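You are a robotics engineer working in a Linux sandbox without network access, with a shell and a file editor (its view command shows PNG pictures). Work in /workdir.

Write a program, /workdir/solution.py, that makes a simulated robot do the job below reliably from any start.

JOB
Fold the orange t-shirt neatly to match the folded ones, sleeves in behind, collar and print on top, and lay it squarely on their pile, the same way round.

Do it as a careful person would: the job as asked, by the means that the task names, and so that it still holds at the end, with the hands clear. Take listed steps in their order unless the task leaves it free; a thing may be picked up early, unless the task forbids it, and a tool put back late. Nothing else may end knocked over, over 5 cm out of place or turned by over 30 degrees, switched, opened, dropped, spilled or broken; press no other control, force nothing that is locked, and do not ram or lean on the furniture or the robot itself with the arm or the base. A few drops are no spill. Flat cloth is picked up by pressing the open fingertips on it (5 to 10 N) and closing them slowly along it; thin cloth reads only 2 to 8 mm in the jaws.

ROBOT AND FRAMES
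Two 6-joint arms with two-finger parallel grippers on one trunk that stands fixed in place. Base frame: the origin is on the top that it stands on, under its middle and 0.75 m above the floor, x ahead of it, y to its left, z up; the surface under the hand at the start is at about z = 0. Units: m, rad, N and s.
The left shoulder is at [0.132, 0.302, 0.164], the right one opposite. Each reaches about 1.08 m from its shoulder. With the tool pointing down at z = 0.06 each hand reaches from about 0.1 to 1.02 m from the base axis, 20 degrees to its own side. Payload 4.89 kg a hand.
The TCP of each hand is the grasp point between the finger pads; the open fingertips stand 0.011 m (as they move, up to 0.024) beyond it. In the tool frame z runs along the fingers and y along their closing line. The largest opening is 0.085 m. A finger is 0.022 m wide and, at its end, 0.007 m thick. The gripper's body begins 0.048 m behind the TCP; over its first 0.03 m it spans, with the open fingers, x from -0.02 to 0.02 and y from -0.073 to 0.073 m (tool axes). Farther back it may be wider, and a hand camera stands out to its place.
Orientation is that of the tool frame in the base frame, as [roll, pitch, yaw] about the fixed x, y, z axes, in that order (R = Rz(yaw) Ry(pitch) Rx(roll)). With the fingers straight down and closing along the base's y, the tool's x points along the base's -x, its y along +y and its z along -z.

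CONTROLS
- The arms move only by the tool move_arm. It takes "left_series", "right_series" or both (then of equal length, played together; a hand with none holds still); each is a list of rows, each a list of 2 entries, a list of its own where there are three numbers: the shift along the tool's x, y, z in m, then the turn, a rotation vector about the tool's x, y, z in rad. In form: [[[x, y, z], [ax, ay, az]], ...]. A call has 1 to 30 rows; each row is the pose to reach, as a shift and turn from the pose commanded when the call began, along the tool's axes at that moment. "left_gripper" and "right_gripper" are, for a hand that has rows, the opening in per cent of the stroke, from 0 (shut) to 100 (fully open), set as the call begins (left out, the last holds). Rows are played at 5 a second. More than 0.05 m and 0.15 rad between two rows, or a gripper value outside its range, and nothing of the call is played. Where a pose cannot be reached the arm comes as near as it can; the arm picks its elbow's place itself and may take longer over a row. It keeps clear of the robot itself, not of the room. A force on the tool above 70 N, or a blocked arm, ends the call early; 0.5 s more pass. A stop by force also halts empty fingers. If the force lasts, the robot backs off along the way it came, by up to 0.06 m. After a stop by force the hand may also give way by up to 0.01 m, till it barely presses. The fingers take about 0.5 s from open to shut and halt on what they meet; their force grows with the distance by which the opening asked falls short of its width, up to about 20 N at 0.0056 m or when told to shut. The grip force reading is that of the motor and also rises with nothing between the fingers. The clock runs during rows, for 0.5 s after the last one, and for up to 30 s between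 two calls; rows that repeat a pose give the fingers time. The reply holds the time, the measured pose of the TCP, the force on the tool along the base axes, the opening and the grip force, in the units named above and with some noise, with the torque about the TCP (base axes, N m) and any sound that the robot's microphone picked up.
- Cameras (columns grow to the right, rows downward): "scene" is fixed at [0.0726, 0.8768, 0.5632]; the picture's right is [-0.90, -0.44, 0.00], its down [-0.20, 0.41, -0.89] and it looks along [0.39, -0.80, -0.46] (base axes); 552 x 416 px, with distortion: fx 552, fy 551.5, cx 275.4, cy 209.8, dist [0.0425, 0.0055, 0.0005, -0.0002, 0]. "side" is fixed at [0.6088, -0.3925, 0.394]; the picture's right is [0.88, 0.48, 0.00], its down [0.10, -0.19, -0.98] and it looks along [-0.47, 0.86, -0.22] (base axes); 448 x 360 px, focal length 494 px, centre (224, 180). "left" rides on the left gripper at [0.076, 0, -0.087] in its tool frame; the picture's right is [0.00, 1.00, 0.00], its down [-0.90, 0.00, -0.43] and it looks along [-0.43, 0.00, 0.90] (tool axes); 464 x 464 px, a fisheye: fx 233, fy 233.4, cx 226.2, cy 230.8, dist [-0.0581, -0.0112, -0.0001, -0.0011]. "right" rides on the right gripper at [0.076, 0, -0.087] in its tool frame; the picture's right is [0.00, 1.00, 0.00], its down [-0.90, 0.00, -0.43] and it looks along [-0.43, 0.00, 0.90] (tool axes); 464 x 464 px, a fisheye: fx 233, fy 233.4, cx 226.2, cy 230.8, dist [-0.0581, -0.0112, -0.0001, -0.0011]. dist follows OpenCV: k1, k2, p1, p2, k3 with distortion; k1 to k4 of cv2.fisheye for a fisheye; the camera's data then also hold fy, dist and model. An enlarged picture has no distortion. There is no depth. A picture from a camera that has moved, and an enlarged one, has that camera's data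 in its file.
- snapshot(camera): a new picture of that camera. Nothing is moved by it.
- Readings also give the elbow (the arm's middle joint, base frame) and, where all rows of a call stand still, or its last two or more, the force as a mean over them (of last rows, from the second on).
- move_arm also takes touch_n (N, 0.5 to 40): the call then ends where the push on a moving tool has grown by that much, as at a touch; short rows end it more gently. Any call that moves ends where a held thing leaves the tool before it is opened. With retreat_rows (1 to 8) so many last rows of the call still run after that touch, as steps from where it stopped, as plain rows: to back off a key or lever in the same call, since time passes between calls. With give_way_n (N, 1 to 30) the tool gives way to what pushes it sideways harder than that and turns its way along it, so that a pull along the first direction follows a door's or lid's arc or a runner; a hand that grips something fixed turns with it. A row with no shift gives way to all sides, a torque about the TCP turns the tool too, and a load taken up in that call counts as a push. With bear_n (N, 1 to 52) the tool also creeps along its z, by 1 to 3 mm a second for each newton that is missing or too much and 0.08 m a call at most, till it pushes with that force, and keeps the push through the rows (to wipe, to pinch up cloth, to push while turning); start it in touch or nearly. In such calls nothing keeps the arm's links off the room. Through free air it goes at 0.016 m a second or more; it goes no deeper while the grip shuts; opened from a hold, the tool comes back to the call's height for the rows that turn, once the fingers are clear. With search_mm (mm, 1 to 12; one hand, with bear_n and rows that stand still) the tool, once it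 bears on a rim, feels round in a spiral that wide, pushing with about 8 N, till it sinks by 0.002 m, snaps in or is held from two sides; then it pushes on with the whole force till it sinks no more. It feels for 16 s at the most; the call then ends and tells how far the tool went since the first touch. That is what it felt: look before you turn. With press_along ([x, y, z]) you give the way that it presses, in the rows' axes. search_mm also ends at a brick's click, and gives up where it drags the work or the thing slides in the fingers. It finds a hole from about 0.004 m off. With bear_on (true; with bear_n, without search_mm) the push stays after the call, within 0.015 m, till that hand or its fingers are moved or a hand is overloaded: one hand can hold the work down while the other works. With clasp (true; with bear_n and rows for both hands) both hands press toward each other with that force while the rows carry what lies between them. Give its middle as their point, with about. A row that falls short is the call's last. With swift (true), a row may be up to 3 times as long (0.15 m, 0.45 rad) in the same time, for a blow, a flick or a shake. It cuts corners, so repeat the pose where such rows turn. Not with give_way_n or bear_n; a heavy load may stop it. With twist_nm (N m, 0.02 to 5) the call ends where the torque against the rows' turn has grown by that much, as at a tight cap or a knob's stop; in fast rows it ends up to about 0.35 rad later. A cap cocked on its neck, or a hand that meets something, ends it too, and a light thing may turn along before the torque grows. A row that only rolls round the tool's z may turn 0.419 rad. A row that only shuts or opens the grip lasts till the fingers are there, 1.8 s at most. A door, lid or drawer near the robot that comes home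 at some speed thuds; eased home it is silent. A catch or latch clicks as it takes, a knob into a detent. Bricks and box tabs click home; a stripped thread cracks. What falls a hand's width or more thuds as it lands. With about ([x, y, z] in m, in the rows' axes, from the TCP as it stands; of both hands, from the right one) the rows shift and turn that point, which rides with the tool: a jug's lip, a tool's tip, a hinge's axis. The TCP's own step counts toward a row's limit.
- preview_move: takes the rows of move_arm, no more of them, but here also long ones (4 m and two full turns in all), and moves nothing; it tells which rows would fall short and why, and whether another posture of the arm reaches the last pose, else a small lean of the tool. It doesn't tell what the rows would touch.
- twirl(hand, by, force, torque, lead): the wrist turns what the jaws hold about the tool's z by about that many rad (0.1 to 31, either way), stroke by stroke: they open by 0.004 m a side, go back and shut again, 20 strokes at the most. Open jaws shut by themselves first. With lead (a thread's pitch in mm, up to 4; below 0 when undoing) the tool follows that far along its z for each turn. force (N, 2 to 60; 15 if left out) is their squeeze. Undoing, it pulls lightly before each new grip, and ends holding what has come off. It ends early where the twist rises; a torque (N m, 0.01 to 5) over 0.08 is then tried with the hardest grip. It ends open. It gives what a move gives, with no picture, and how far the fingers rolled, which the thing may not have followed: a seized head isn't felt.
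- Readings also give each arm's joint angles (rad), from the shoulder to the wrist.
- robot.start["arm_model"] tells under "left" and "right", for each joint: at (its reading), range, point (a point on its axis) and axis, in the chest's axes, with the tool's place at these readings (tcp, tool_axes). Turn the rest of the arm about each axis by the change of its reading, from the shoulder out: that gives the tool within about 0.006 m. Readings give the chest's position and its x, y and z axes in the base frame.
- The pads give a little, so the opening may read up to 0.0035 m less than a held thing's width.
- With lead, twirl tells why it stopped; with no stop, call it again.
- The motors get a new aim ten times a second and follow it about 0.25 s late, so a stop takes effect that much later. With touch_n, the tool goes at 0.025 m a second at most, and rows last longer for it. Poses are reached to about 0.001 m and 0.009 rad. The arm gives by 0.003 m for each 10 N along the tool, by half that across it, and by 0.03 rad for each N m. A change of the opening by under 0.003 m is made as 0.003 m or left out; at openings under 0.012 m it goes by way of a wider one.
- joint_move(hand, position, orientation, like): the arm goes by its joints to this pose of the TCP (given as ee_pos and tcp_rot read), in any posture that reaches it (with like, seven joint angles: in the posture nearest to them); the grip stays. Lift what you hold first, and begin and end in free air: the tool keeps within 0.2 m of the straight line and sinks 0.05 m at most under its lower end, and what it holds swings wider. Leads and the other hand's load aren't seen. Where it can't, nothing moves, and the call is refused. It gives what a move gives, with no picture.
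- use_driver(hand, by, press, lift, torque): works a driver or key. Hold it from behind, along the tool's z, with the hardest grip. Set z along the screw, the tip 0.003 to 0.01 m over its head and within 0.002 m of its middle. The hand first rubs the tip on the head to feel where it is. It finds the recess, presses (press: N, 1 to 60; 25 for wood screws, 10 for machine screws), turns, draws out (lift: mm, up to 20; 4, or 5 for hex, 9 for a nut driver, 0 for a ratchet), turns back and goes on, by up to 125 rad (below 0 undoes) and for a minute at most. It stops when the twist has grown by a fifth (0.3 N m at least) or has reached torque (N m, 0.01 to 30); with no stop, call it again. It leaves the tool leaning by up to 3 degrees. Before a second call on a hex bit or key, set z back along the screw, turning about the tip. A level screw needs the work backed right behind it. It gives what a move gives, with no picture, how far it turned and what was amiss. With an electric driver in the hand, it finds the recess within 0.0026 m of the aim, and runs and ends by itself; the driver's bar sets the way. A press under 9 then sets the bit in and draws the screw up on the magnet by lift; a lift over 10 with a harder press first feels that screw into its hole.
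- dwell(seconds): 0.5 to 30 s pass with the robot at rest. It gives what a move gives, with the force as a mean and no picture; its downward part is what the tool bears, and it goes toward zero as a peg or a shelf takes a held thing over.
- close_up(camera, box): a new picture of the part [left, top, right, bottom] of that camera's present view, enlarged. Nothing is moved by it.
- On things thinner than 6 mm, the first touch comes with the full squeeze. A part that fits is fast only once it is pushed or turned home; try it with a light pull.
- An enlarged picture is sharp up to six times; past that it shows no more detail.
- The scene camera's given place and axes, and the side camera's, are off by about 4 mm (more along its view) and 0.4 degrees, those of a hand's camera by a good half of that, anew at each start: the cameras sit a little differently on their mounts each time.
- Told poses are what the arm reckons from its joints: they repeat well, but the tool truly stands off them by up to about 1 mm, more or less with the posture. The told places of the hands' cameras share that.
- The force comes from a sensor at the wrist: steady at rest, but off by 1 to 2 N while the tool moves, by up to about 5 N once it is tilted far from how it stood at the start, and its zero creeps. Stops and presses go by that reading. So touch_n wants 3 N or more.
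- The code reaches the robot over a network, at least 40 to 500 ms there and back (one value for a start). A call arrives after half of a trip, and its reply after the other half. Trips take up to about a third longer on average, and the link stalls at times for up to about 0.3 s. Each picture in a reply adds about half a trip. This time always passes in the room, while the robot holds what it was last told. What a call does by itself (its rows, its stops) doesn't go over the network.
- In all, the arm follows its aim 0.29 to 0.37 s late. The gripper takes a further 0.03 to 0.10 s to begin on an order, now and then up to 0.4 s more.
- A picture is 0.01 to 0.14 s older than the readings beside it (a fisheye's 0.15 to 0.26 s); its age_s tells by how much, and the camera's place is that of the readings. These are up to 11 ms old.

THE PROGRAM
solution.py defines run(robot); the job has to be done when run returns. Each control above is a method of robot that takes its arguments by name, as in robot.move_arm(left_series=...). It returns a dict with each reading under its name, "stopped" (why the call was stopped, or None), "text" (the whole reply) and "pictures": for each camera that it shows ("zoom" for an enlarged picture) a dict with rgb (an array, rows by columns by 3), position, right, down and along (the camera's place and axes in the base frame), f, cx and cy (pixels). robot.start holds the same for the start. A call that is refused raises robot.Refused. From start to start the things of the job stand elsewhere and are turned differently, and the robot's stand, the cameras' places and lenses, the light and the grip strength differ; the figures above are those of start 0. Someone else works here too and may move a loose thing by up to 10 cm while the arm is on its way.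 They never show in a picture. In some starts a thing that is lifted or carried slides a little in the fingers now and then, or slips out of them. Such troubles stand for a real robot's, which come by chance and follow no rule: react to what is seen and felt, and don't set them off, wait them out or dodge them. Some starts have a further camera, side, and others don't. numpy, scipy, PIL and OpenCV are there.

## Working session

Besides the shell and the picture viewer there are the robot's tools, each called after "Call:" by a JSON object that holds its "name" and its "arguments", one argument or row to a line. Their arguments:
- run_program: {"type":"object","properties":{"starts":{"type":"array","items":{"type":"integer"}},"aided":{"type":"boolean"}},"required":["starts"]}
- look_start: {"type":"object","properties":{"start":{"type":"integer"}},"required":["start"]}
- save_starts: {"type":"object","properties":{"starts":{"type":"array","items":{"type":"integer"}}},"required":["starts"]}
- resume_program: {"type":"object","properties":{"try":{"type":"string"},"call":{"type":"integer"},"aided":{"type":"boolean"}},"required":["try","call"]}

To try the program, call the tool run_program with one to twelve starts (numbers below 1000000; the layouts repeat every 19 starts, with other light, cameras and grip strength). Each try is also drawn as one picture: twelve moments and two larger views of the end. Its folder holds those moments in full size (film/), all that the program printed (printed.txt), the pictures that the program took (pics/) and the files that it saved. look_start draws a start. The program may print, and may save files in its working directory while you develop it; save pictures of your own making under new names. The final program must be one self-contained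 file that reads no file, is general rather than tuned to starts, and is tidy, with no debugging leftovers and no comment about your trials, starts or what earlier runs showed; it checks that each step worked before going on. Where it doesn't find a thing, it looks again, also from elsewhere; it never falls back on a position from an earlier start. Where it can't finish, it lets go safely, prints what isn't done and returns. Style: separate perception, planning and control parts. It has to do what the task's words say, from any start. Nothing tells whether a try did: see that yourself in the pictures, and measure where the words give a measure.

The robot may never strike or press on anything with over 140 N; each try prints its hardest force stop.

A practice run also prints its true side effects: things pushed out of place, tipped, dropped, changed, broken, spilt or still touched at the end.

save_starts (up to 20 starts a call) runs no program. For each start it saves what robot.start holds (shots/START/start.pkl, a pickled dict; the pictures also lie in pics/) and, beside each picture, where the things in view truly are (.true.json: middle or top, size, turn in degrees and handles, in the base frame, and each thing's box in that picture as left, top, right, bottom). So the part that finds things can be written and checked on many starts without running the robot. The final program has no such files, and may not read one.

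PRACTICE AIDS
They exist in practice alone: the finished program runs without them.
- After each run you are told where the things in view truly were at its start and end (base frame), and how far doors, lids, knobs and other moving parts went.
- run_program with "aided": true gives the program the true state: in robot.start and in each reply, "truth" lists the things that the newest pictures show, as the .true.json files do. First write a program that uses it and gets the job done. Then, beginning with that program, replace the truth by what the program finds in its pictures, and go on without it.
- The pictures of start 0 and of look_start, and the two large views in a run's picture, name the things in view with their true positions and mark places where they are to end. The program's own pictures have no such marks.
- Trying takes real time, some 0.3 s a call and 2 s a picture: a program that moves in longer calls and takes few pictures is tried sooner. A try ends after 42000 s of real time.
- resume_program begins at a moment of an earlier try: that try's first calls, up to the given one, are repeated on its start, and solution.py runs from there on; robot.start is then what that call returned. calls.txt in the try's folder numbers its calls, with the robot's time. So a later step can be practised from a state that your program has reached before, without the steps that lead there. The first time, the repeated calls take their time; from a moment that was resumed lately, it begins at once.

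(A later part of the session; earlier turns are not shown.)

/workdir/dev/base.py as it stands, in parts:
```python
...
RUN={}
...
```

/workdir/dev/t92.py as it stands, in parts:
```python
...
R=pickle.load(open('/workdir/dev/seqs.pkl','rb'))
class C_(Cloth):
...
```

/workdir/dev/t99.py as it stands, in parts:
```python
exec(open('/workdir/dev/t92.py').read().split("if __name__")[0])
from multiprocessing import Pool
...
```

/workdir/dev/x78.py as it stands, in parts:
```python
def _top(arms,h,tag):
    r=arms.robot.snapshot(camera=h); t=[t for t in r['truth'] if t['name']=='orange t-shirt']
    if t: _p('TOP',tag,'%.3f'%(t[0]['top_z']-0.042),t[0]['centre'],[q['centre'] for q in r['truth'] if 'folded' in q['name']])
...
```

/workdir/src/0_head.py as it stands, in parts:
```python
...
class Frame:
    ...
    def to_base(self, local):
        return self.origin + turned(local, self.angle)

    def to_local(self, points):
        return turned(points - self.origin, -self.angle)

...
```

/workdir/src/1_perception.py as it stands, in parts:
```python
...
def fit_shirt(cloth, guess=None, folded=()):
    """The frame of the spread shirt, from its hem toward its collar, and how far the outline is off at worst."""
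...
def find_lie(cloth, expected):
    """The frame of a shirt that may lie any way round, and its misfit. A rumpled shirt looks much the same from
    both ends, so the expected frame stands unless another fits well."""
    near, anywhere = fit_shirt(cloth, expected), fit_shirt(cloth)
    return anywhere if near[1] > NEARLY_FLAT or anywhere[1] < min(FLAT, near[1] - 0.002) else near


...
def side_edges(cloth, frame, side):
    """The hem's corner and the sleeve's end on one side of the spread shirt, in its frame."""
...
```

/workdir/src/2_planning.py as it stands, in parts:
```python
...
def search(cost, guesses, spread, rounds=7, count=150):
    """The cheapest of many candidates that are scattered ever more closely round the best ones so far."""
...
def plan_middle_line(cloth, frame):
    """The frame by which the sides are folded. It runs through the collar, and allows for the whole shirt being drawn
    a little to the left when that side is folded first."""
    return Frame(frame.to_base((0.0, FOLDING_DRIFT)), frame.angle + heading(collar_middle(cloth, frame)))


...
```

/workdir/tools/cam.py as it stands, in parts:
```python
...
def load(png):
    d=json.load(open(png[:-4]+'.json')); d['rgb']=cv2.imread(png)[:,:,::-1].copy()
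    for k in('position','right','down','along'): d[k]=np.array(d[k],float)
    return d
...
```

```bash
cd /workdir && export OMP_NUM_THREADS=1 OPENBLAS_NUM_THREADS=1; cat dev/t91.py; cat dev/t92.py; cat dev/base.py; python - <<'EOF'
import re
def show(f,names):
    s=open(f).read()
    for n in names:
        m=re.search(r'^def %s\(.*?(?=^\S)'%n,s+'\nX',re.S|re.M)
        print(m.group(0).rstrip()+'\n')
show('/workdir/src/2_planning.py',['fold_track','tucked_allowance','turn_choices','plan_hem_lift','pair_tracks'])
EOF
sed -n 1,14p src/2_planning.py; cat dev/x101.py
```

```text
# collect flat / one fold / two folds / packet cloths of a run
exec(open('/workdir/dev/base.py').read())
from multiprocessing import Pool
def job(d):
    s=int(d.split('start')[1]); room=room_of(s%19); lane=load(RUN[s%19])[1]; seq=[]
    for png in sorted(glob.glob('/workdir/runs/%s/pics/*.png'%d)):
        n=os.path.basename(png)
        if n.startswith('000') or int(n[:3])<11: continue
        j=json.load(open(png[:-4]+'.json'))
        if j['position'][2]<0.3: continue
        cs=find_cloths(view_of(png,0.004),room.table,room.pile)
        if cs:
            c=max(cs,key=lambda c:c.area); seq.append(dict(png=png,outline=c.outline,area=c.area,centre=c.centre,unseen=c.unseen,white=c.white,mask=np.packbits(c.mask)))
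    return d,seq
ds=[os.path.basename(p) for b in sys.argv[1:] for p in sorted(glob.glob('/workdir/runs/%s_start*'%b))]
with Pool(4) as p: R=dict(p.map(job,ds))
pickle.dump(R,open('/workdir/dev/seqs.pkl','wb'))
for d,seq in R.items(): print(d,' '.join('%.3f'%c['area'] for c in seq))
exec(open('/workdir/dev/base.py').read())
R=pickle.load(open('/workdir/dev/seqs.pkl','rb'))
class C_(Cloth):
    def __init__(s,c): s.__dict__.update(c); s.mask=np.unpackbits(c['mask'])[:MAP_CELLS**2].reshape(MAP_CELLS,-1).astype(bool)
def profile(c,frame,xs):
    o=frame.to_local(c.outline); return np.array([o[np.abs(o[:,1]-x)<0.0021,0].max(initial=0) for x in xs])
def tips(c,frame):
    xs=np.arange(-0.08,0.0801,0.002); p=ndimage.gaussian_filter1d(profile(c,frame,xs),1.0)
    out=[]
    for sg in (1,-1):
        sel=sg*xs>0.02; w=np.maximum(p-(p[sel].max()-0.005),0)*sel; out.append((w@xs/w.sum(),p[sel].max()))
    return np.array(out)
def edge(c,frame,side,lo,hi):
    o=frame.to_local(c.outline); o=o[(o[:,0]>lo)&(o[:,0]<hi)&(side*o[:,1]>0.03)]; return np.median(o[:,1])
if __name__=='__main__':
  rows=[]; ims=[]; w=300
  for d,seq in R.items():
    if not seq: continue
    s=int(d.split('start')[1]); lane=load(RUN[s%19])[1]; A=np.array([c['area'] for c in seq])
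    k=np.flatnonzero(A>0.122)[-1]; k2=k+np.flatnonzero(A[k:]<0.085)[0]; c0,c1,c2=C_(seq[k]),C_(seq[k+1]),C_(seq[k2])
    f,mis=find_lie(c0,lane); t0,t1,t2=(tips(c,f) for c in (c0,c1,c2))
    row=[t0[:,0].mean(),np.diff(-t0[:,0])[0],t1[1,0]-t0[1,0],edge(c1,f,-1,0.1,0.24)-edge(c0,f,-1,0.1,0.24),edge(c1,f,1,0.33,0.39),edge(c1,f,1,0.2,0.26),edge(c1,f,1,0.01,0.07),
      t2[1,0]-t1[1,0],edge(c2,f,1,0.33,0.39),edge(c2,f,-1,0.33,0.39),edge(c2,f,-1,0.2,0.26),edge(c2,f,-1,0.01,0.07)]
    row.append(t2[1,0]+row[1]/2-(row[8]+row[9])/2); rows.append(row)
    print('%5d L%-2d'%(s,s%19),' '.join('%6.1f'%(1000*v) for v in row))
    im=_top.top(c0.png,f.to_base((0.42,0)),0.15,0.004,w,f.angle)
    for y,x in t0: cv2.circle(im,(int(w/2-y/0.15*w/2),int(w/2-(x-0.42)/0.15*w/2)),2,(255,0,0),-1)
    cv2.line(im,(w//2,0),(w//2,w),(255,255,0),1); cv2.putText(im,str(s),(3,100),0,0.5,(0,255,255),1); ims.append(im[80:230])
  print('          collar  width  shift1 shiftB  Ltop   Lmid   Lhem  shift2  Ltop2  Rtop   Rmid   Rhem   off')
  print('mean     ',' '.join('%6.1f'%(1000*v) for v in np.mean(rows,0))); print('sd       ',' '.join('%6.1f'%(1000*v) for v in np.std(rows,0)))
  cv2.imwrite('/workdir/viz/a.png',np.vstack([np.hstack(ims[i:i+4]) for i in range(0,len(ims)-3,4)]))
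import sys,pickle,re,time,glob,os
sys.path.insert(0,'/workdir/tools')
for _f in sorted(glob.glob('/workdir/src/[0-3]_*.py')): exec(open(_f).read())
from montage import montage
np.set_printoptions(precision=3,suppress=True,linewidth=170)
def load(d):
    e,o,a,sz,cl,lo,la=pickle.load(open('/workdir/runs/%s/room.pkl'%d,'rb')); return Room(Table(e),Packet(Frame(o,a),sz),cl.astype(np.float32)),Frame(lo,la)
RUN={}
for _d in sorted(glob.glob('/workdir/runs/0*_start*/room.pkl')):
    _d=_d.split('/')[-2]
    if _d[:3]>='018': RUN[int(_d.split('start')[1])%19]=_d
def room_of(i):
    e,o,a,sz,cl,hc=pickle.load(open('/workdir/dev/rooms.pkl','rb'))[i]; return Room(Table(e),Packet(Frame(o,a),sz),distance_from(cl))
poses={'left':np.array([0.36,0.36,0.42,0,0,0]),'right':np.array([0.3,0.04,0.42,0,0,0])}
def why(c,table,lim=0.018):
    B={h:arm_balls(h,p) for h,p in c.paths.items()}; out=[]
    for h,(b,sl) in B.items():
        arm=b[:,ARM_BALLS]; R=BALL_RADII[ARM_BALLS]
        for n,g in (('post',post_gap(arm)-BERTH_RADII[ARM_BALLS]),('win',table.window_gap(arm)-R),('slack',sl[:,None]),('own',ball_gap(b[:,WRIST_BALLS],BERTH_RADII[WRIST_BALLS]+0.007,b[:,NEAR_BALLS],BERTH_RADII[NEAR_BALLS])[:,None])):
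            k,j=np.unravel_index(g.argmin(),g.shape)
            if g.min()<lim: out.append('%s %s %.3f k%d/%d b%d'%(h[0],n,g.min(),k,len(g),j+7))
    if len(B)==2:
        d=length(B['left'][0][:,:,None]-B['right'][0][:,None])-BERTH_RADII[:,None]-BERTH_RADII
        if d.min()<lim: out.append('apart %.3f k%d b%d b%d'%(d.min(),*np.unravel_index(d.argmin(),d.shape)))
    return out
def packets(d):
    return [(lambda v:Packet(Frame(np.array(v[0]),np.radians(v[1])),np.array(v[2])))(eval(l[7:])) for l in open('/workdir/runs/%s/log.txt'%d) if l.startswith('PACKET (')]
def truths(d):
    return [dict(c=np.array(eval(m[1])),own=np.array(eval(m[2])),neck=np.array(eval(m[3])),top=float(m[5])) for m in re.finditer(r'TRUTH c (\[.*?\]) own (\[\[.*?\]\]) neck (\[.*?\]) open (\S+) top (\S+)',open('/workdir/runs/%s/log.txt'%d).read())]
import json, top as _top
def picture(png):
    j=json.load(open(png[:-4]+'.json')); j['rgb']=cv2.imread(png)[:,:,::-1]; return j
FAR=[np.full((len(BALL_RADII),3),9.0)]*2
def view_of(png,level):
    j=picture(png); v=View(j,FAR,level)
    R=np.array([j['right'],j['down'],j['along']]).T@np.array([(0,1,0),(-0.903,0,-0.43),(-0.43,0,0.903)]); tcp=np.array(j['position'])-R@CAMERA_PLACE
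    g=np.zeros((len(BALL_RADII),3))+9; g[-len(GRIPPER):]=tcp+(GRIPPER[:,:3]+0.05*np.outer(GRIPPER[:,3],(0,1,0)))@R.T
    return View(j,[g,FAR[0]],level)
def cloth_of(d,f,level,without=True):
    room,lane=load(d); v=view_of(f['png'],level); cs=find_cloths(v,room.table,room.pile if without else None)
    return (min(cs,key=lambda c:length(c.centre-f['c'])) if cs else None),v,room,lane
def fold_track(first, last, yaw, rise, landing, rows):
    """An arc from one place to another on which the wrist comes to lead the fingers."""
    turn = np.linspace(0, np.pi, rows + 1)[:, None]
    share = (1 - np.cos(turn)) / 2
    z = PINCH_HEIGHT + share * (landing - PINCH_HEIGHT) + rise * np.sin(turn)
    lean = 0.47 * turn / np.pi * unit(heading(last - first))
    return np.hstack([first + share * (last - first), z, yaw + 0 * z, lean])

def tucked_allowance(along, across):
    """How much farther an edge of the shirt has to go in. The cuff of a sleeve that lies doubled back would
    otherwise reach the fold."""
    return np.interp(abs(across), (0.13, 0.15, 0.165, 0.185), (0.0, 0.02, 0.02, 0.0)) if along > ARMPIT else 0.0

def turn_choices(turns, count):
    """The ways to turn so many hands by these angles, the slightest first."""
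    return sorted(itertools.product(turns, repeat=count), key=length)

def plan_hem_lift(cloth, hem, lane, room):
    """Lift the shirt by the ends of its hem till it hangs free, and lay it down along the lane."""
    frame, half = Frame(hem.mean(0), heading(hem[1] - hem[0]) + QUARTER), length(hem[1] - hem[0]) / 2
    left, right = (room.pinchable(frame.to_base((0.008, side * (half - 0.018))), cloth.inner) for side in (1, -1))
    way = [(0.3, 0.42, 0.018), (0.37, 0.57, 0.018), *[(0.43, 0.56, 0.018)] * 4,
           (0.42, 0.44, 0.018), (0.048, 0.06, 0.018), (0.008, 0.032, 0.028)]
    way = [(along, 0.0, z, min(HEM_HALF, half + 0.04) - inset) for along, z, inset in way]
    return Move([pair_tracks(left, right, lane, way, 0.0)], 0.04, 0.03)

def pair_tracks(left, right, lane, way, yaw):
    """Tracks for two pinches that are lifted and then carried abreast in the lane. Each knot of the way has
    the place of their middle, along and across, their height and their distance from it."""
    start, half = Frame((left + right) / 2, heading(right - left) + QUARTER), length(right - left) / 2
    angle = start.angle + wrap(lane.angle - start.angle)
    lift = ((0.0, PINCH_HEIGHT), (0.03, 0.11))
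    knots = [(*start.to_base((along, 0.0)), z, start.angle, half, 0) for along, z in lift]
    knots += [(*lane.to_base((along, across)), z, angle, apart, 0) for along, across, z, apart in way]
    x, y, z, angle, half, zero = subdivide(knots, rows=2).T
    return [np.stack([x - side * half * np.sin(angle), y + side * half * np.cos(angle), z, angle + yaw, zero, zero], -1)
            for side in (1, -1)]

# ======================================================================================================
# Planning
# ======================================================================================================

LEAST_GAP, WANTED_GAP = 0.006, 0.04
ROW_SHIFT, ROW_TURN = 0.046, 0.145
PINCH_HEIGHT, TRAVEL_HEIGHT, CLEAR_HEIGHT, STANDBY_HEIGHT = 0.026, 0.115, 0.18, 0.42
LEANS = 0.1 * np.array([pair for pair in itertools.product(range(-5, 6), repeat=2) if np.hypot(*pair) < 5.2])
TRAILER, HANDOVER, TOW_HEIGHT, CROSSING_HEIGHT = 0.155, 0.33, 0.045, 0.14
STEERING_MARKS, TAIL_LEVER = (0.17, 0.105), 0.098
EDGE_BITE, FOLDING_DRIFT, SMOOTHING_OPENING, TUCKING_OPENING = 0.011, 0.007, 0.05, 0.06


@dataclass
import glob as _glob
def _layout_room():
    s=int(_os.getcwd().split('start')[-1].split('_')[0].split('/')[0])%19
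    return [p for p in sorted(_glob.glob('/workdir/runs/0*_start*/room.pkl')) if int(p.split('start')[1].split('/')[0].split('_')[0])%19==s and '018'<=p.split('/')[-2][:3]<'046'][-1]
def _resume(robot):
    job=Job(robot); _restore(job,_layout_room()); lane=job.lane
    job.find_shirt(lane.to_base([*grid((-0.02, 0.15, 0.32), (-0.23, 0.23)), (0.46, -0.15), (0.46, 0.15)]))
    job.stack(job.spread_and_fold()); job.square_up()
```

```bash
cd /workdir && export OMP_NUM_THREADS=1 OPENBLAS_NUM_THREADS=1; time python dev/t91.py 046 047 056 > /dev/null; cat > dev/t110.py <<'EOF'
# sleeves: flat / one fold / two folds for the runs with the shortest sleeve
src=open('/workdir/dev/t92.py').read().split("if __name__")[0]; exec(src)
rows=[]
for d,seq in R.items():
    if not seq: continue
    s=int(d.split('start')[1]); lane=load(RUN[s%19])[1]; A=np.array([c['area'] for c in seq])
    k=np.flatnonzero(A>0.122)[-1]; k2=k+np.flatnonzero(A[k:]<0.085)[0]; c0,c1,c2=C_(seq[k]),C_(seq[k+1]),C_(seq[k2])
    f,mis=find_lie(c0,lane); f=plan_middle_line(c0,f)
    sl=[abs(side_edges(c0,f,sd)[1][1]) for sd in (1,-1)]
    f2,_=fit_shirt(c2,f,{1,-1}); o=f2.to_local(c2.outline); o=o[(o[:,0]>0.22)&(o[:,0]<0.38)]
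    rows.append((min(sl),s,sl,o[:,1].max(),-o[:,1].min(),k2-k,[c0.png,c1.png,c2.png],f))
rows.sort(key=lambda r:r[0]); ims=[]
for r in rows: print(r[1],'L%-2d'%(r[1]%19),'sleeves',np.array(r[2]),'after %.3f %.3f'%r[3:5],r[5])
a,b=int(sys.argv[1]),int(sys.argv[2])
for r in rows[a:b]:
    for png in r[6]:
        w=400; im=_top.top(png,r[7].to_base((0.32,0)),0.25,0.004,w,r[7].angle)[100:300]; cv2.putText(im,str(r[1]),(3,14),0,0.5,(0,255,255),1); ims.append(im if png==r[6][0] else im[:,100:300] if png==r[6][2] else im[:,100:300])
L=[np.hstack(ims[i:i+6]) for i in range(0,len(ims)-5,6)]
cv2.imwrite('/workdir/viz/a.png',np.vstack(L))
EOF
python dev/t110.py 0 14
```

```text
1005 L17 sleeves [0.184 0.159] after 0.093 0.093 3
1014 L7  sleeves [0.166 0.232] after 0.093 0.091 2
1008 L1  sleeves [0.172 0.251] after 0.088 0.088 2
1034 L8  sleeves [0.177 0.225] after 0.099 0.095 2
1009 L2  sleeves [0.177 0.212] after 0.088 0.088 2
1033 L7  sleeves [0.192 0.181] after 0.092 0.093 2
1000 L12 sleeves [0.182 0.253] after 0.087 0.086 2
1022 L15 sleeves [0.184 0.223] after 0.092 0.091 2
1029 L3  sleeves [0.186 0.233] after 0.092 0.090 2
1003 L15 sleeves [0.187 0.186] after 0.093 0.093 2
1002 L14 sleeves [0.191 0.187] after 0.085 0.085 2
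1004 L16 sleeves [0.187 0.203] after 0.086 0.087 2
1013 L6  sleeves [0.187 0.217] after 0.089 0.095 2
1016 L9  sleeves [0.187 0.212] after 0.092 0.096 2
1026 L0  sleeves [0.188 0.202] after 0.093 0.097 2
1011 L4  sleeves [0.188 0.238] after 0.092 0.091 2
1012 L5  sleeves [0.188 0.23 ] after 0.091 0.091 2
1010 L3  sleeves [0.189 0.249] after 0.090 0.091 2
1023 L16 sleeves [0.189 0.236] after 0.092 0.093 2
1006 L18 sleeves [0.19  0.246] after 0.090 0.090 2
1019 L12 sleeves [0.19  0.215] after 0.091 0.092 2
1028 L2  sleeves [0.19  0.228] after 0.094 0.096 2
1017 L10 sleeves [0.191 0.21 ] after 0.095 0.094 2
1020 L13 sleeves [0.191 0.21 ] after 0.093 0.092 2
1018 L11 sleeves [0.191 0.234] after 0.092 0.095 2
1030 L4  sleeves [0.191 0.204] after 0.091 0.090 2
1031 L5  sleeves [0.192 0.221] after 0.092 0.092 2
1024 L17 sleeves [0.193 0.2  ] after 0.094 0.098 2
1027 L1  sleeves [0.193 0.233] after 0.089 0.089 2
1015 L8  sleeves [0.193 0.198] after 0.089 0.091 2
1021 L14 sleeves [0.193 0.248] after 0.092 0.094 2
1032 L6  sleeves [0.195 0.247] after 0.089 0.091 2
1001 L13 sleeves [0.196 0.213] after 0.092 0.094 2
1007 L0  sleeves [0.198 0.235] after 0.088 0.087 2
1035 L9  sleeves [0.203 0.203] after 0.088 0.085 2
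1025 L18 sleeves [0.212 0.24 ] after 0.093 0.095 2
real	1m27.593s
user	2m44.650s
sys	0m7.097s
```

View /workdir/viz/a.png

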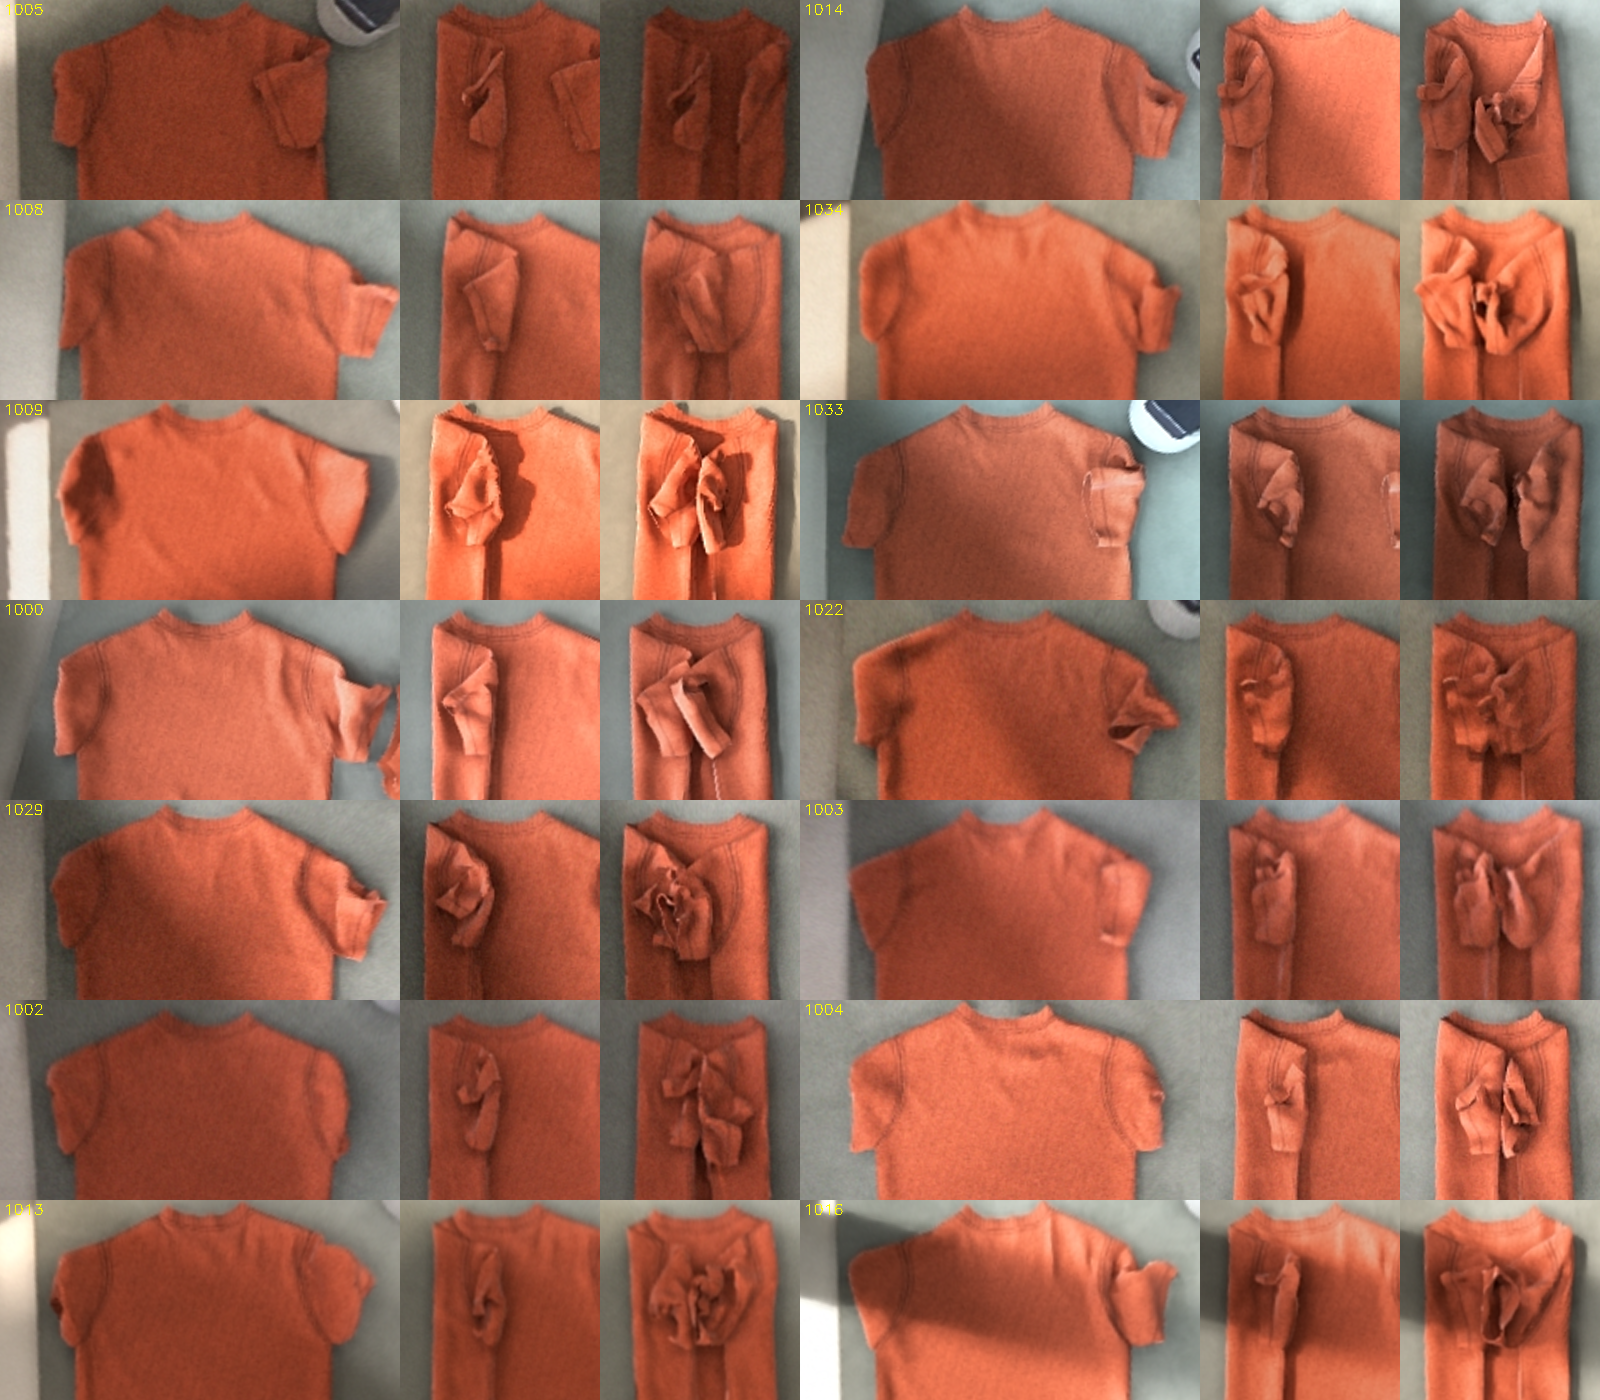

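```bash
cd /workdir && export OMP_NUM_THREADS=1 OPENBLAS_NUM_THREADS=1; for d in runs/04[0-5]_start*; do if [ -f $d/log.txt ]; then echo "$(basename $d) $(grep -o 'top [0-9.]*' $d/log.txt | awk '{printf "%s ",$2}')"; fi; done | tail -50; grep -h TRUTH runs/045*/log.txt | tail -3; grep -n "TRUTH" dev/*.py src/*.py | head -5; ls src
```

```text
040_start338 0.085 
041_start339 0.085 
042_start339 0.084 
043_start339 
044_start339 0.074 
045_start342 0.113 0.113 0.064 0.061 0.03 0.037 0.032 0.038 0.038 0.086 0.085 
045_start344 0.113 0.113 0.061 0.051 0.034 0.046 0.046 0.043 0.04 0.04 0.079 0.079 
045_start345 0.113 0.113 0.056 0.062 0.026 0.034 0.04 0.038 0.038 0.041 0.079 0.074 
045_start349 0.113 0.113 0.062 0.064 0.047 0.038 0.038 0.05 0.046 0.046 0.085 0.077 
045_start350 0.113 0.113 0.066 0.047 0.028 0.032 0.036 0.039 0.039 0.038 0.087 0.075 
045_start353 0.113 0.113 0.057 0.057 0.031 0.033 0.045 0.039 0.039 0.037 0.08 0.073 
045_start354 0.113 0.113 0.056 0.047 0.052 0.052 0.033 0.038 0.038 0.079 0.073 
045_start355 0.113 0.113 0.068 0.052 0.034 0.037 0.037 0.037 0.037 0.079 0.077 
045_start356 0.113 0.113 0.062 0.063 0.029 0.033 0.041 0.041 0.041 0.041 0.083 0.077 
045_start357 0.113 0.113 0.063 0.068 0.033 0.039 0.038 0.041 0.041 0.037 0.082 0.076 
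045_start358 0.113 0.113 0.067 0.053 0.034 0.043 0.039 0.042 0.042 0.061 0.052 0.03 0.036 0.039 0.044 0.056 0.056 0.056 0.093 0.088 
045_start359 0.113 0.113 0.063 0.058 0.028 0.04 0.038 0.05 0.05 0.085 0.08 
TRUTH c [0.384, 0.094, 0.016] own [[0.418, 0.171, 0.011], [0.454, 0.145, 0.016], [0.428, 0.072, 0.009], [0.413, 0.085, 0.009]] neck [0.435, 0.138, 0.041] open 0.23 top 0.05
TRUTH c [-0.272, -0.056, 0.056] own [[-0.186, -0.069, 0.05], [-0.2, -0.104, 0.055], [-0.28, -0.108, 0.051], [-0.272, -0.087, 0.05]] neck [-0.181, -0.106, 0.052] open 0.24 top 0.085
TRUTH c [-0.272, -0.057, 0.054] own [[-0.186, -0.07, 0.052], [-0.2, -0.104, 0.055], [-0.279, -0.111, 0.051], [-0.271, -0.087, 0.05]] neck [-0.181, -0.109, 0.05] open 0.25 top 0.08
dev/base.py:29:    return [dict(c=np.array(eval(m[1])),own=np.array(eval(m[2])),neck=np.array(eval(m[3])),top=float(m[5])) for m in re.finditer(r'TRUTH c (\[.*?\]) own (\[\[.*?\]\]) neck (\[.*?\]) open (\S+) top (\S+)',open('/workdir/runs/%s/log.txt'%d).read())]
dev/lib.py:91:    if s: print('  TRUTH c',s['centre'],'own',s['own_corners'],'neck',s['neck'],'open',s['lies_open'],'top',s['top_z'])
dev/t20.py:11:            t=re.match(r'TRUTH c (\[.*?\]) own (\[\[.*?\]\]) neck (\[.*?\]) open (\S+)',L[i+1])
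dev/t25.py:15:        nk=[np.array(eval(re.search(r'neck (\[.*?\])',l)[1]))[:2] for l in ([l for l in L[:i] if l.startswith('TRUTH')][-1],next(l for l in L[i:] if l.startswith('TRUTH')))]
dev/t26.py:15:        t=re.match(r'TRUTH c (\[.*?\]) own (\[\[.*?\]\]) neck (\[.*?\]) open (\S+)',L[i+1]); own=np.array(eval(t[2]))[:2,:2]; ang=heading(np.array(eval(t[3]))[:2]-own.mean(0))
0_head.py
1_perception.py
2_planning.py
3_control.py
```

```bash
cd /workdir && export OMP_NUM_THREADS=1 OPENBLAS_NUM_THREADS=1; cat tools/ba.py; python tools/ba.py 056 260; cat runs/056_start1034/calls.txt | sed -n '60,112p' | cut -c1-110
```

```text
# ba.py batch px starts... : packet on the table, on the pile before smoothing, and at the end -> viz/a.png
exec(open('/workdir/dev/base.py').read())
R=pickle.load(open('/workdir/dev/seqs.pkl','rb'))
b,w=sys.argv[1],int(sys.argv[2]); ims=[]; BOX=np.array([0.229,0.189]); HALF=0.15
for l in open('/workdir/dev/ends/%s.txt'%b):
    s,*v=l.split()
    if sys.argv[3:] and s not in sys.argv[3:]: continue
    v=np.array(v,float); F=Frame(v[:2],np.radians(v[2]+90)); d='%s_start%s'%(b,s); room=room_of(int(s)%19); lane=load(RUN[int(s)%19])[1]
    seq=R[d]; A=np.array([c['area'] for c in seq]); k=np.flatnonzero(A>0.06)[-1]+1; png=seq[k]['png']
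    c=max(find_cloths(view_of(png,0.012),room.table,room.pile),key=lambda c:c.area); p=fit_packet(c,lane.angle+np.pi)
    row=[_top.top(png,p.frame.origin,HALF,0.012,w,p.frame.angle)]
    pngs=sorted(glob.glob('/workdir/runs/%s/pics/*.png'%d)); n=[int(os.path.basename(x)[:3]) for x in pngs]
    gap=max(i for i in range(len(n)-1) if n[i+1]-n[i]>=9)
    row+=[_top.top(x,F.origin,HALF,0.05,w,F.angle) for x in (pngs[gap],pngs[-1])]
    for im in row:
        h=BOX/2*w/HALF/2; cv2.rectangle(im,(int(w/2-h[1]),int(w/2-h[0])),(int(w/2+h[1]),int(w/2+h[0])),(255,255,0),1); cv2.putText(im,s,(3,14),0,0.5,(0,255,255),1)
    ims+=row
cv2.imwrite('/workdir/viz/a.png',montage(ims,6,w))
60 171.3 s snapshot
61 177.0 s move_arm
62 177.3 s snapshot
63 179.3 s move_arm
64 180.5 s move_arm
65 181.7 s move_arm
66 186.4 s move_arm
67 188.0 s move_arm
68 189.6 s move_arm
69 195.5 s move_arm
70 195.8 s snapshot
71 202.6 s move_arm
72 202.9 s snapshot
73 208.8 s move_arm
74 209.1 s snapshot
75 211.1 s move_arm
76 212.9 s move_arm
77 219.3 s move_arm
78 220.9 s move_arm
79 222.6 s move_arm
80 228.2 s move_arm
81 228.5 s snapshot
82 231.4 s move_arm
83 231.7 s snapshot
84 235.2 s move_arm
85 235.5 s snapshot
86 244.5 s move_arm
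87 244.8 s snapshot
88 246.8 s move_arm
89 248.7 s move_arm
90 252.1 s move_arm
91 252.4 s snapshot
92 254.5 s move_arm
93 254.8 s snapshot
94 257.1 s move_arm
95 258.7 s move_arm
96 260.3 s move_arm
97 262.6 s move_arm
98 262.9 s snapshot
99 267.4 s move_arm
100 269.5 s move_arm
101 272.1 s move_arm
102 274.1 s move_arm
103 277.0 s move_arm
104 278.9 s move_arm
105 281.5 s move_arm
106 283.8 s move_arm
107 286.4 s move_arm
108 287.7 s move_arm
109 290.9 s move_arm
110 291.2 s snapshot
```

View /workdir/viz/a.png

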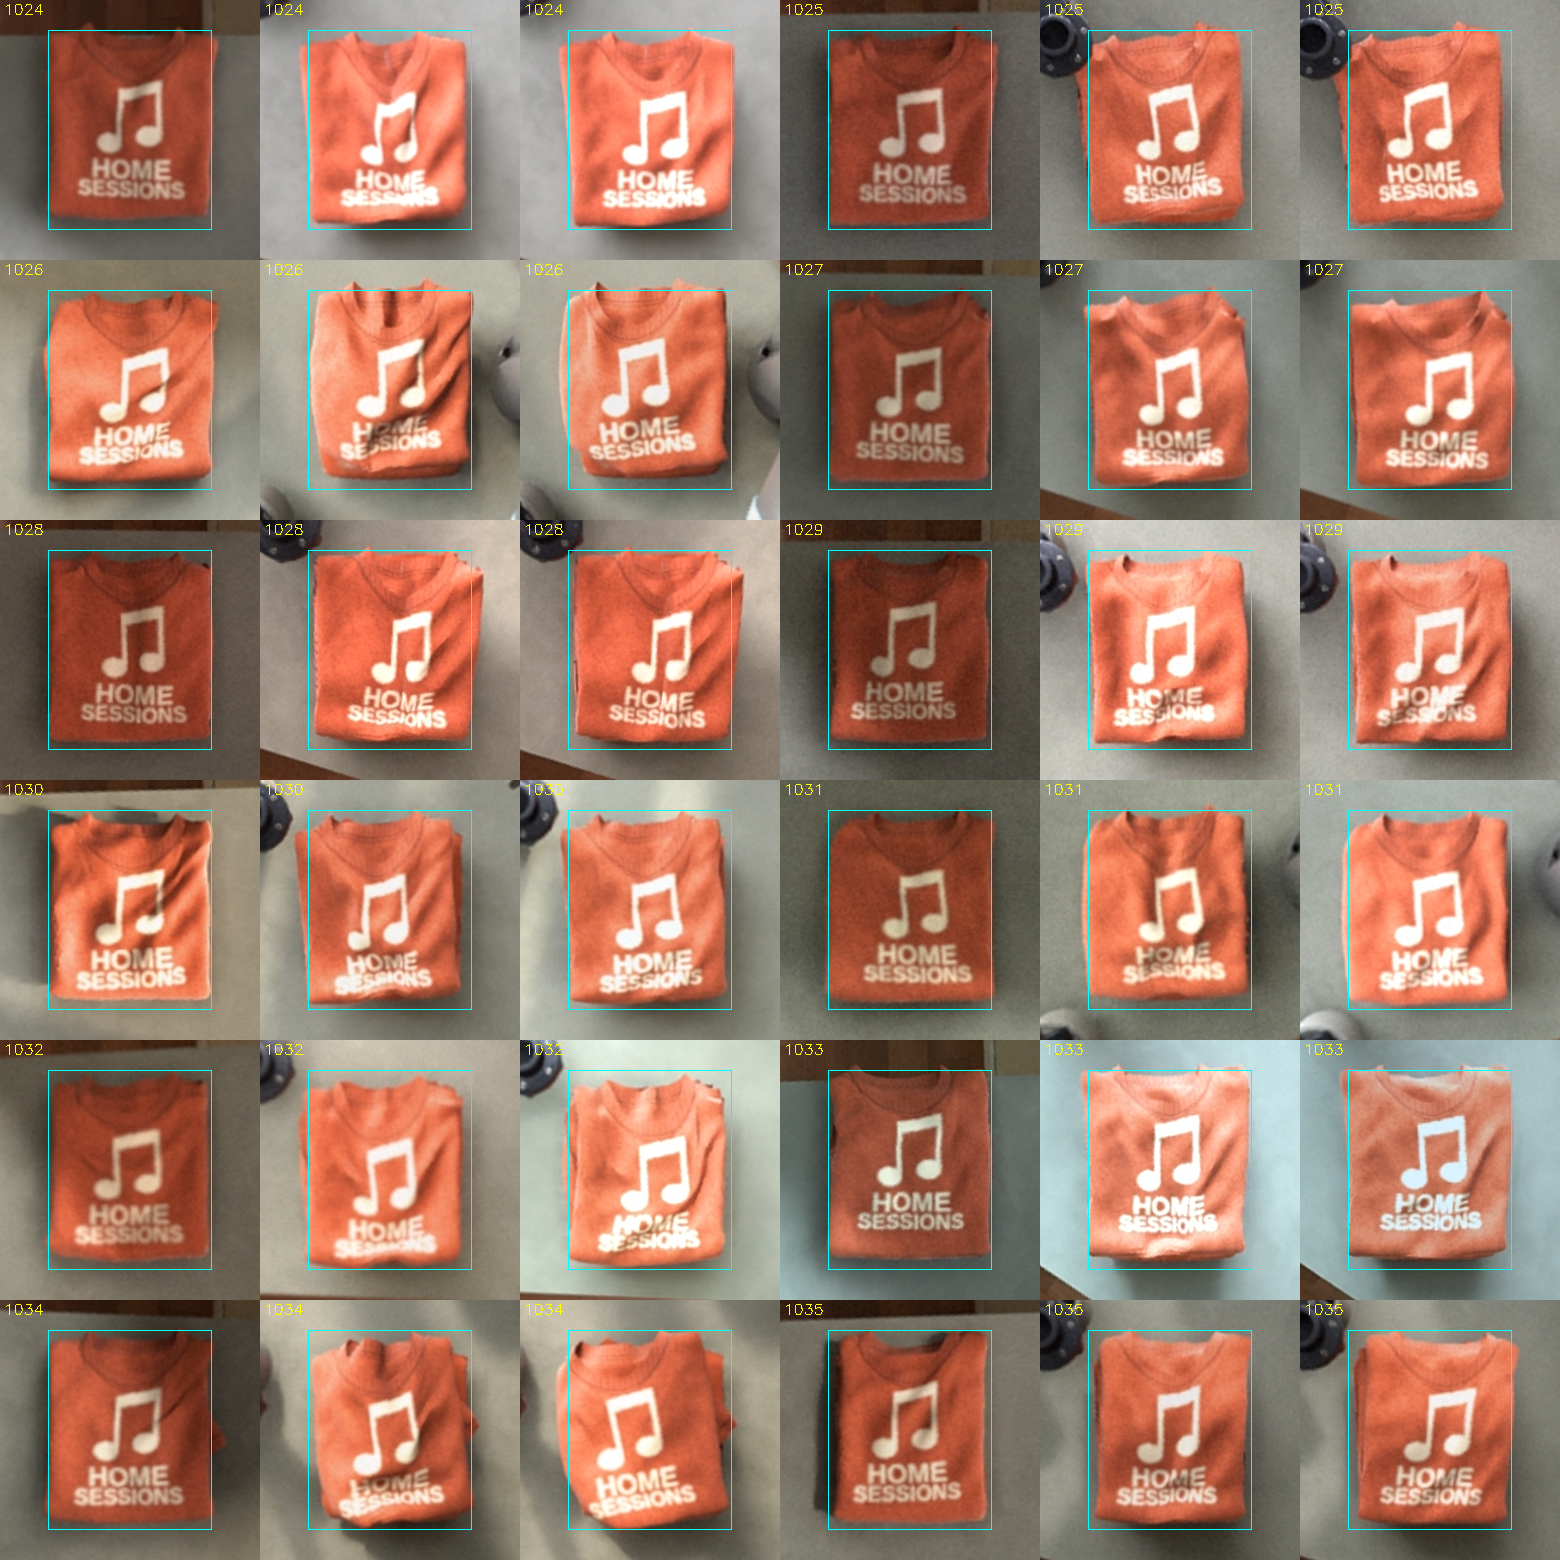

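```bash
cd /workdir && export OMP_NUM_THREADS=1 OPENBLAS_NUM_THREADS=1; sed -n 140,225p src/1_perception.py; sed -n 312,319p src/1_perception.py; sed -n 353,400p src/1_perception.py
```

```text
class Cloth:
    """One connected piece of orange cloth in a view, with the white print that shows on it."""

    def __init__(self, contour, pale, view):
        self.mask = cv2.fillPoly(np.zeros(pale.shape, np.uint8), [contour], 1).astype(bool)
        self.view = view
        self.outline = MAP_CORNER + CELL * contour[:, 0]
        self.centre = MAP[self.mask].mean(0)
        self.area = self.mask.sum() * CELL ** 2
        self.span = 2 * CELL * cv2.minEnclosingCircle(contour)[1]
        self.unseen = 1 - view.seen[morph(self.mask, cv2.MORPH_DILATE, 0.006) & ~self.mask].mean()
        inner = morph(self.mask, cv2.MORPH_ERODE, 0.008)
        self.inner, self.white = MAP[inner], MAP[inner & pale & view.seen]

    def farthest(self, angle):
        return self.outline[np.argmax(self.outline @ unit(angle))]

    def surroundings(self, margin):
        return np.array([self.farthest(angle) + margin * unit(angle) for angle in np.arange(16) * np.pi / 8])


def redder_than_table(view, table):
    grey = view.redness[view.seen & (table.inside(view.places(0.0)) > 0) & (view.redness < 0.12)]
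    return view.redness - (np.median(grey) if len(grey) else 0.0)


def cloth_colours(view, table):
    """Where the view shows orange cloth on the table or its sill, with its sheen, glare and lettering, and where the
    view is pale. Light bleaches the cloth, so bright places need less redness."""
    on_top, on_top_or_sill = (view.seen & (table.inside(view.places(0.0), sill) > 0.004) for sill in (0.0, 0.1))
    red, redness = view.rgb[..., 0], redder_than_table(view, table)
    pale = redness < np.interp(red, (228, 252), (0.19, 0.07))
    bright = np.percentile(np.append(red[on_top & (redness > 0.19)], 255), 80)
    sheen = redness > np.interp(red / bright, (0.85, 1.0), (0.19, 0.09))
    orange = (sheen | ~pale) & (on_top | (on_top_or_sill & (redness > 0.14)))
    glare = ndimage.label((red > max(235, 0.96 * red.max())) & ~orange)[0]
    orange |= (glare > 0) & ~np.isin(glare, glare[distance_from(orange) > 0.06])
    lettering = morph(morph(orange, cv2.MORPH_OPEN, 0.004), cv2.MORPH_CLOSE, 0.03) & on_top & (redness > 0.09)
    return morph(morph(orange | lettering, cv2.MORPH_CLOSE, 0.008), cv2.MORPH_OPEN, 0.004), pale


def find_cloths(view, table, without=None):
    mask, pale = cloth_colours(view, table)
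    if without is not None:
        for height in np.linspace(0.0, PILE_TOP, 3):
            mask &= box_distance(without.frame.to_local(view.places(height)), without.size) > 0.008
        mask = morph(mask, cv2.MORPH_OPEN, 0.006)
    contours = cv2.findContours(mask.astype(np.uint8), cv2.RETR_EXTERNAL, cv2.CHAIN_APPROX_NONE)[0]
    return [Cloth(contour, pale, view) for contour in contours if cv2.contourArea(contour) * CELL ** 2 > 0.012]


def find_clutter(views, table, cloths):
    """A map of the red and green things on the table other than the cloths."""
    clutter = np.zeros(MAP.shape[:2], bool)
    for view in views:
        red_or_green = np.abs(redder_than_table(view, table)) > 0.1
        clutter |= red_or_green & morph(view.seen, cv2.MORPH_ERODE, 0.02) & (table.inside(MAP) > 0.03)
    for cloth in cloths:
        clutter &= distance_from(cloth.mask) > 0.04
    return clutter


def has_moved(cloth, view, table, place):
    """Whether the cloth's edge around a place is no longer where it was."""
    around = view.seen & cloth.view.seen & (length(MAP - place) < 0.07)
    changed = around & (cloth_colours(view, table)[0] != cloth.mask)
    return morph(changed, cv2.MORPH_OPEN, 0.012).any()


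def fit_packet(cloth, expected=None):
    """The rectangle that a folded shirt makes, or None. Where no heading is expected, its collar is taken to
    be on the short side away from its print."""
    _, size, degrees = cv2.minAreaRect((1000 * cloth.outline).astype(np.float32))
    angles = np.radians(degrees) + QUARTER * np.arange(4)
    if len(cloth.white) * CELL ** 2 < 0.0015:
        return None
    if expected is None:
        angles, expected = angles[int(size[1] > size[0])::2], heading(cloth.centre - cloth.white.mean(0))
    guess = [*cloth.centre, angles[np.argmax(np.cos(angles - expected))], *PACKET_SIZE]
    fit = optimize.least_squares(lambda box: box_distance(Frame(box[:2], box[2]).to_local(cloth.outline), box[3:]),
                                 guess, loss="soft_l1", f_scale=0.002)
    if np.median(np.abs(fit.fun)) > 0.004 or np.abs(fit.x[3:] - PACKET_SIZE).max() > 0.04:
        return None
    return Packet(Frame(fit.x[:2], wrap(fit.x[2])), fit.x[3:])


def collar_middle(cloth, frame):
    """The place between the tips of the spread shirt's collar, in its frame; on its axis where they don't show."""
    outline = frame.to_local(cloth.outline)
    strips = [outline[np.abs(outline[:, 1] - side * COLLAR_HALF) < 0.03] for side in (1, -1)]
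    left, right = (strip[strip[:, 0] > strip[:, 0].max() - 0.004].mean(0) for strip in strips)
    return (left + right) / 2 if abs(length(left - right) - 2 * COLLAR_HALF) < 0.014 else np.array([BODY_LENGTH, 0.0])


def tail_offset(view, table, pile):
    """How far the end of a packet that is being drawn over the pile's collar lies to the left of the pile's middle
    line. It goes by the side nearer to the camera, unless that is hidden, and is zero where neither side shows."""
    cloths = find_cloths(view, table)
    if not cloths:
        return 0.0
    outline = pile.frame.to_local(min(cloths, key=lambda cloth: length(cloth.centre - pile.frame.origin)).outline)
    tail = outline[(outline[:, 0] > max(outline[:, 0].max() - 0.06, pile.size[0] / 2 + 0.03))]
    near = np.sign(pile.frame.to_local(view.camera[:2])[1])
    for side in (near, -near) if len(tail) > 40 else ():
        edge = tail[side * tail[:, 1] > (side * tail[:, 1]).max() - 0.012]
        if sample(view.seen.astype(np.float32), pile.frame.to_base(edge + (0.0, 0.008 * side))).mean() > 0.7:
            return np.median(edge[:, 1]) - side * (PACKET_SIZE[1] / 2 - 0.002)
    return 0.0


def by_its_collar(stack, packet, pile):
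    """The packet, shifted lengthwise to where its collar shows, as the rest of it doesn't stand out from the pile.
    Where it hangs down from the pile, that takes up some of its length."""
    collar = stack.farthest(packet.frame.angle)
    hanging = np.interp(box_distance(pile.frame.to_local(collar), pile.size), (0.035, 0.08), (0.0, 1.0))
    end = packet.frame.to_local(stack.view.places(STACKED_LEVEL - hanging * PILE_TOP, collar))[0] - COLLAR_TIPS
    middle = packet.frame.to_base((end + 0.8 * hanging * PILE_TOP - packet.size[0] / 2, 0.0))
    return Packet(Frame(middle, packet.frame.angle), packet.size)


def worst_overhang(stack, pile):
    """How far cloth hangs over the pile at most, where, and which of its sides, counted from the collar."""
    sides = unit(QUARTER * np.arange(4))
    edges = np.abs(sides) @ pile.size / 2 + (COLLAR_TIPS, 0, 0, 0)
    beyond = np.min([pile.frame.to_local(stack.view.places(height, stack.outline)) @ sides.T - edges
                     for height in (0.0, STACKED_LEVEL)], axis=0)
    point, side = np.unravel_index(np.argmax(beyond), beyond.shape)
    return beyond[point, side], stack.outline[point], side
```

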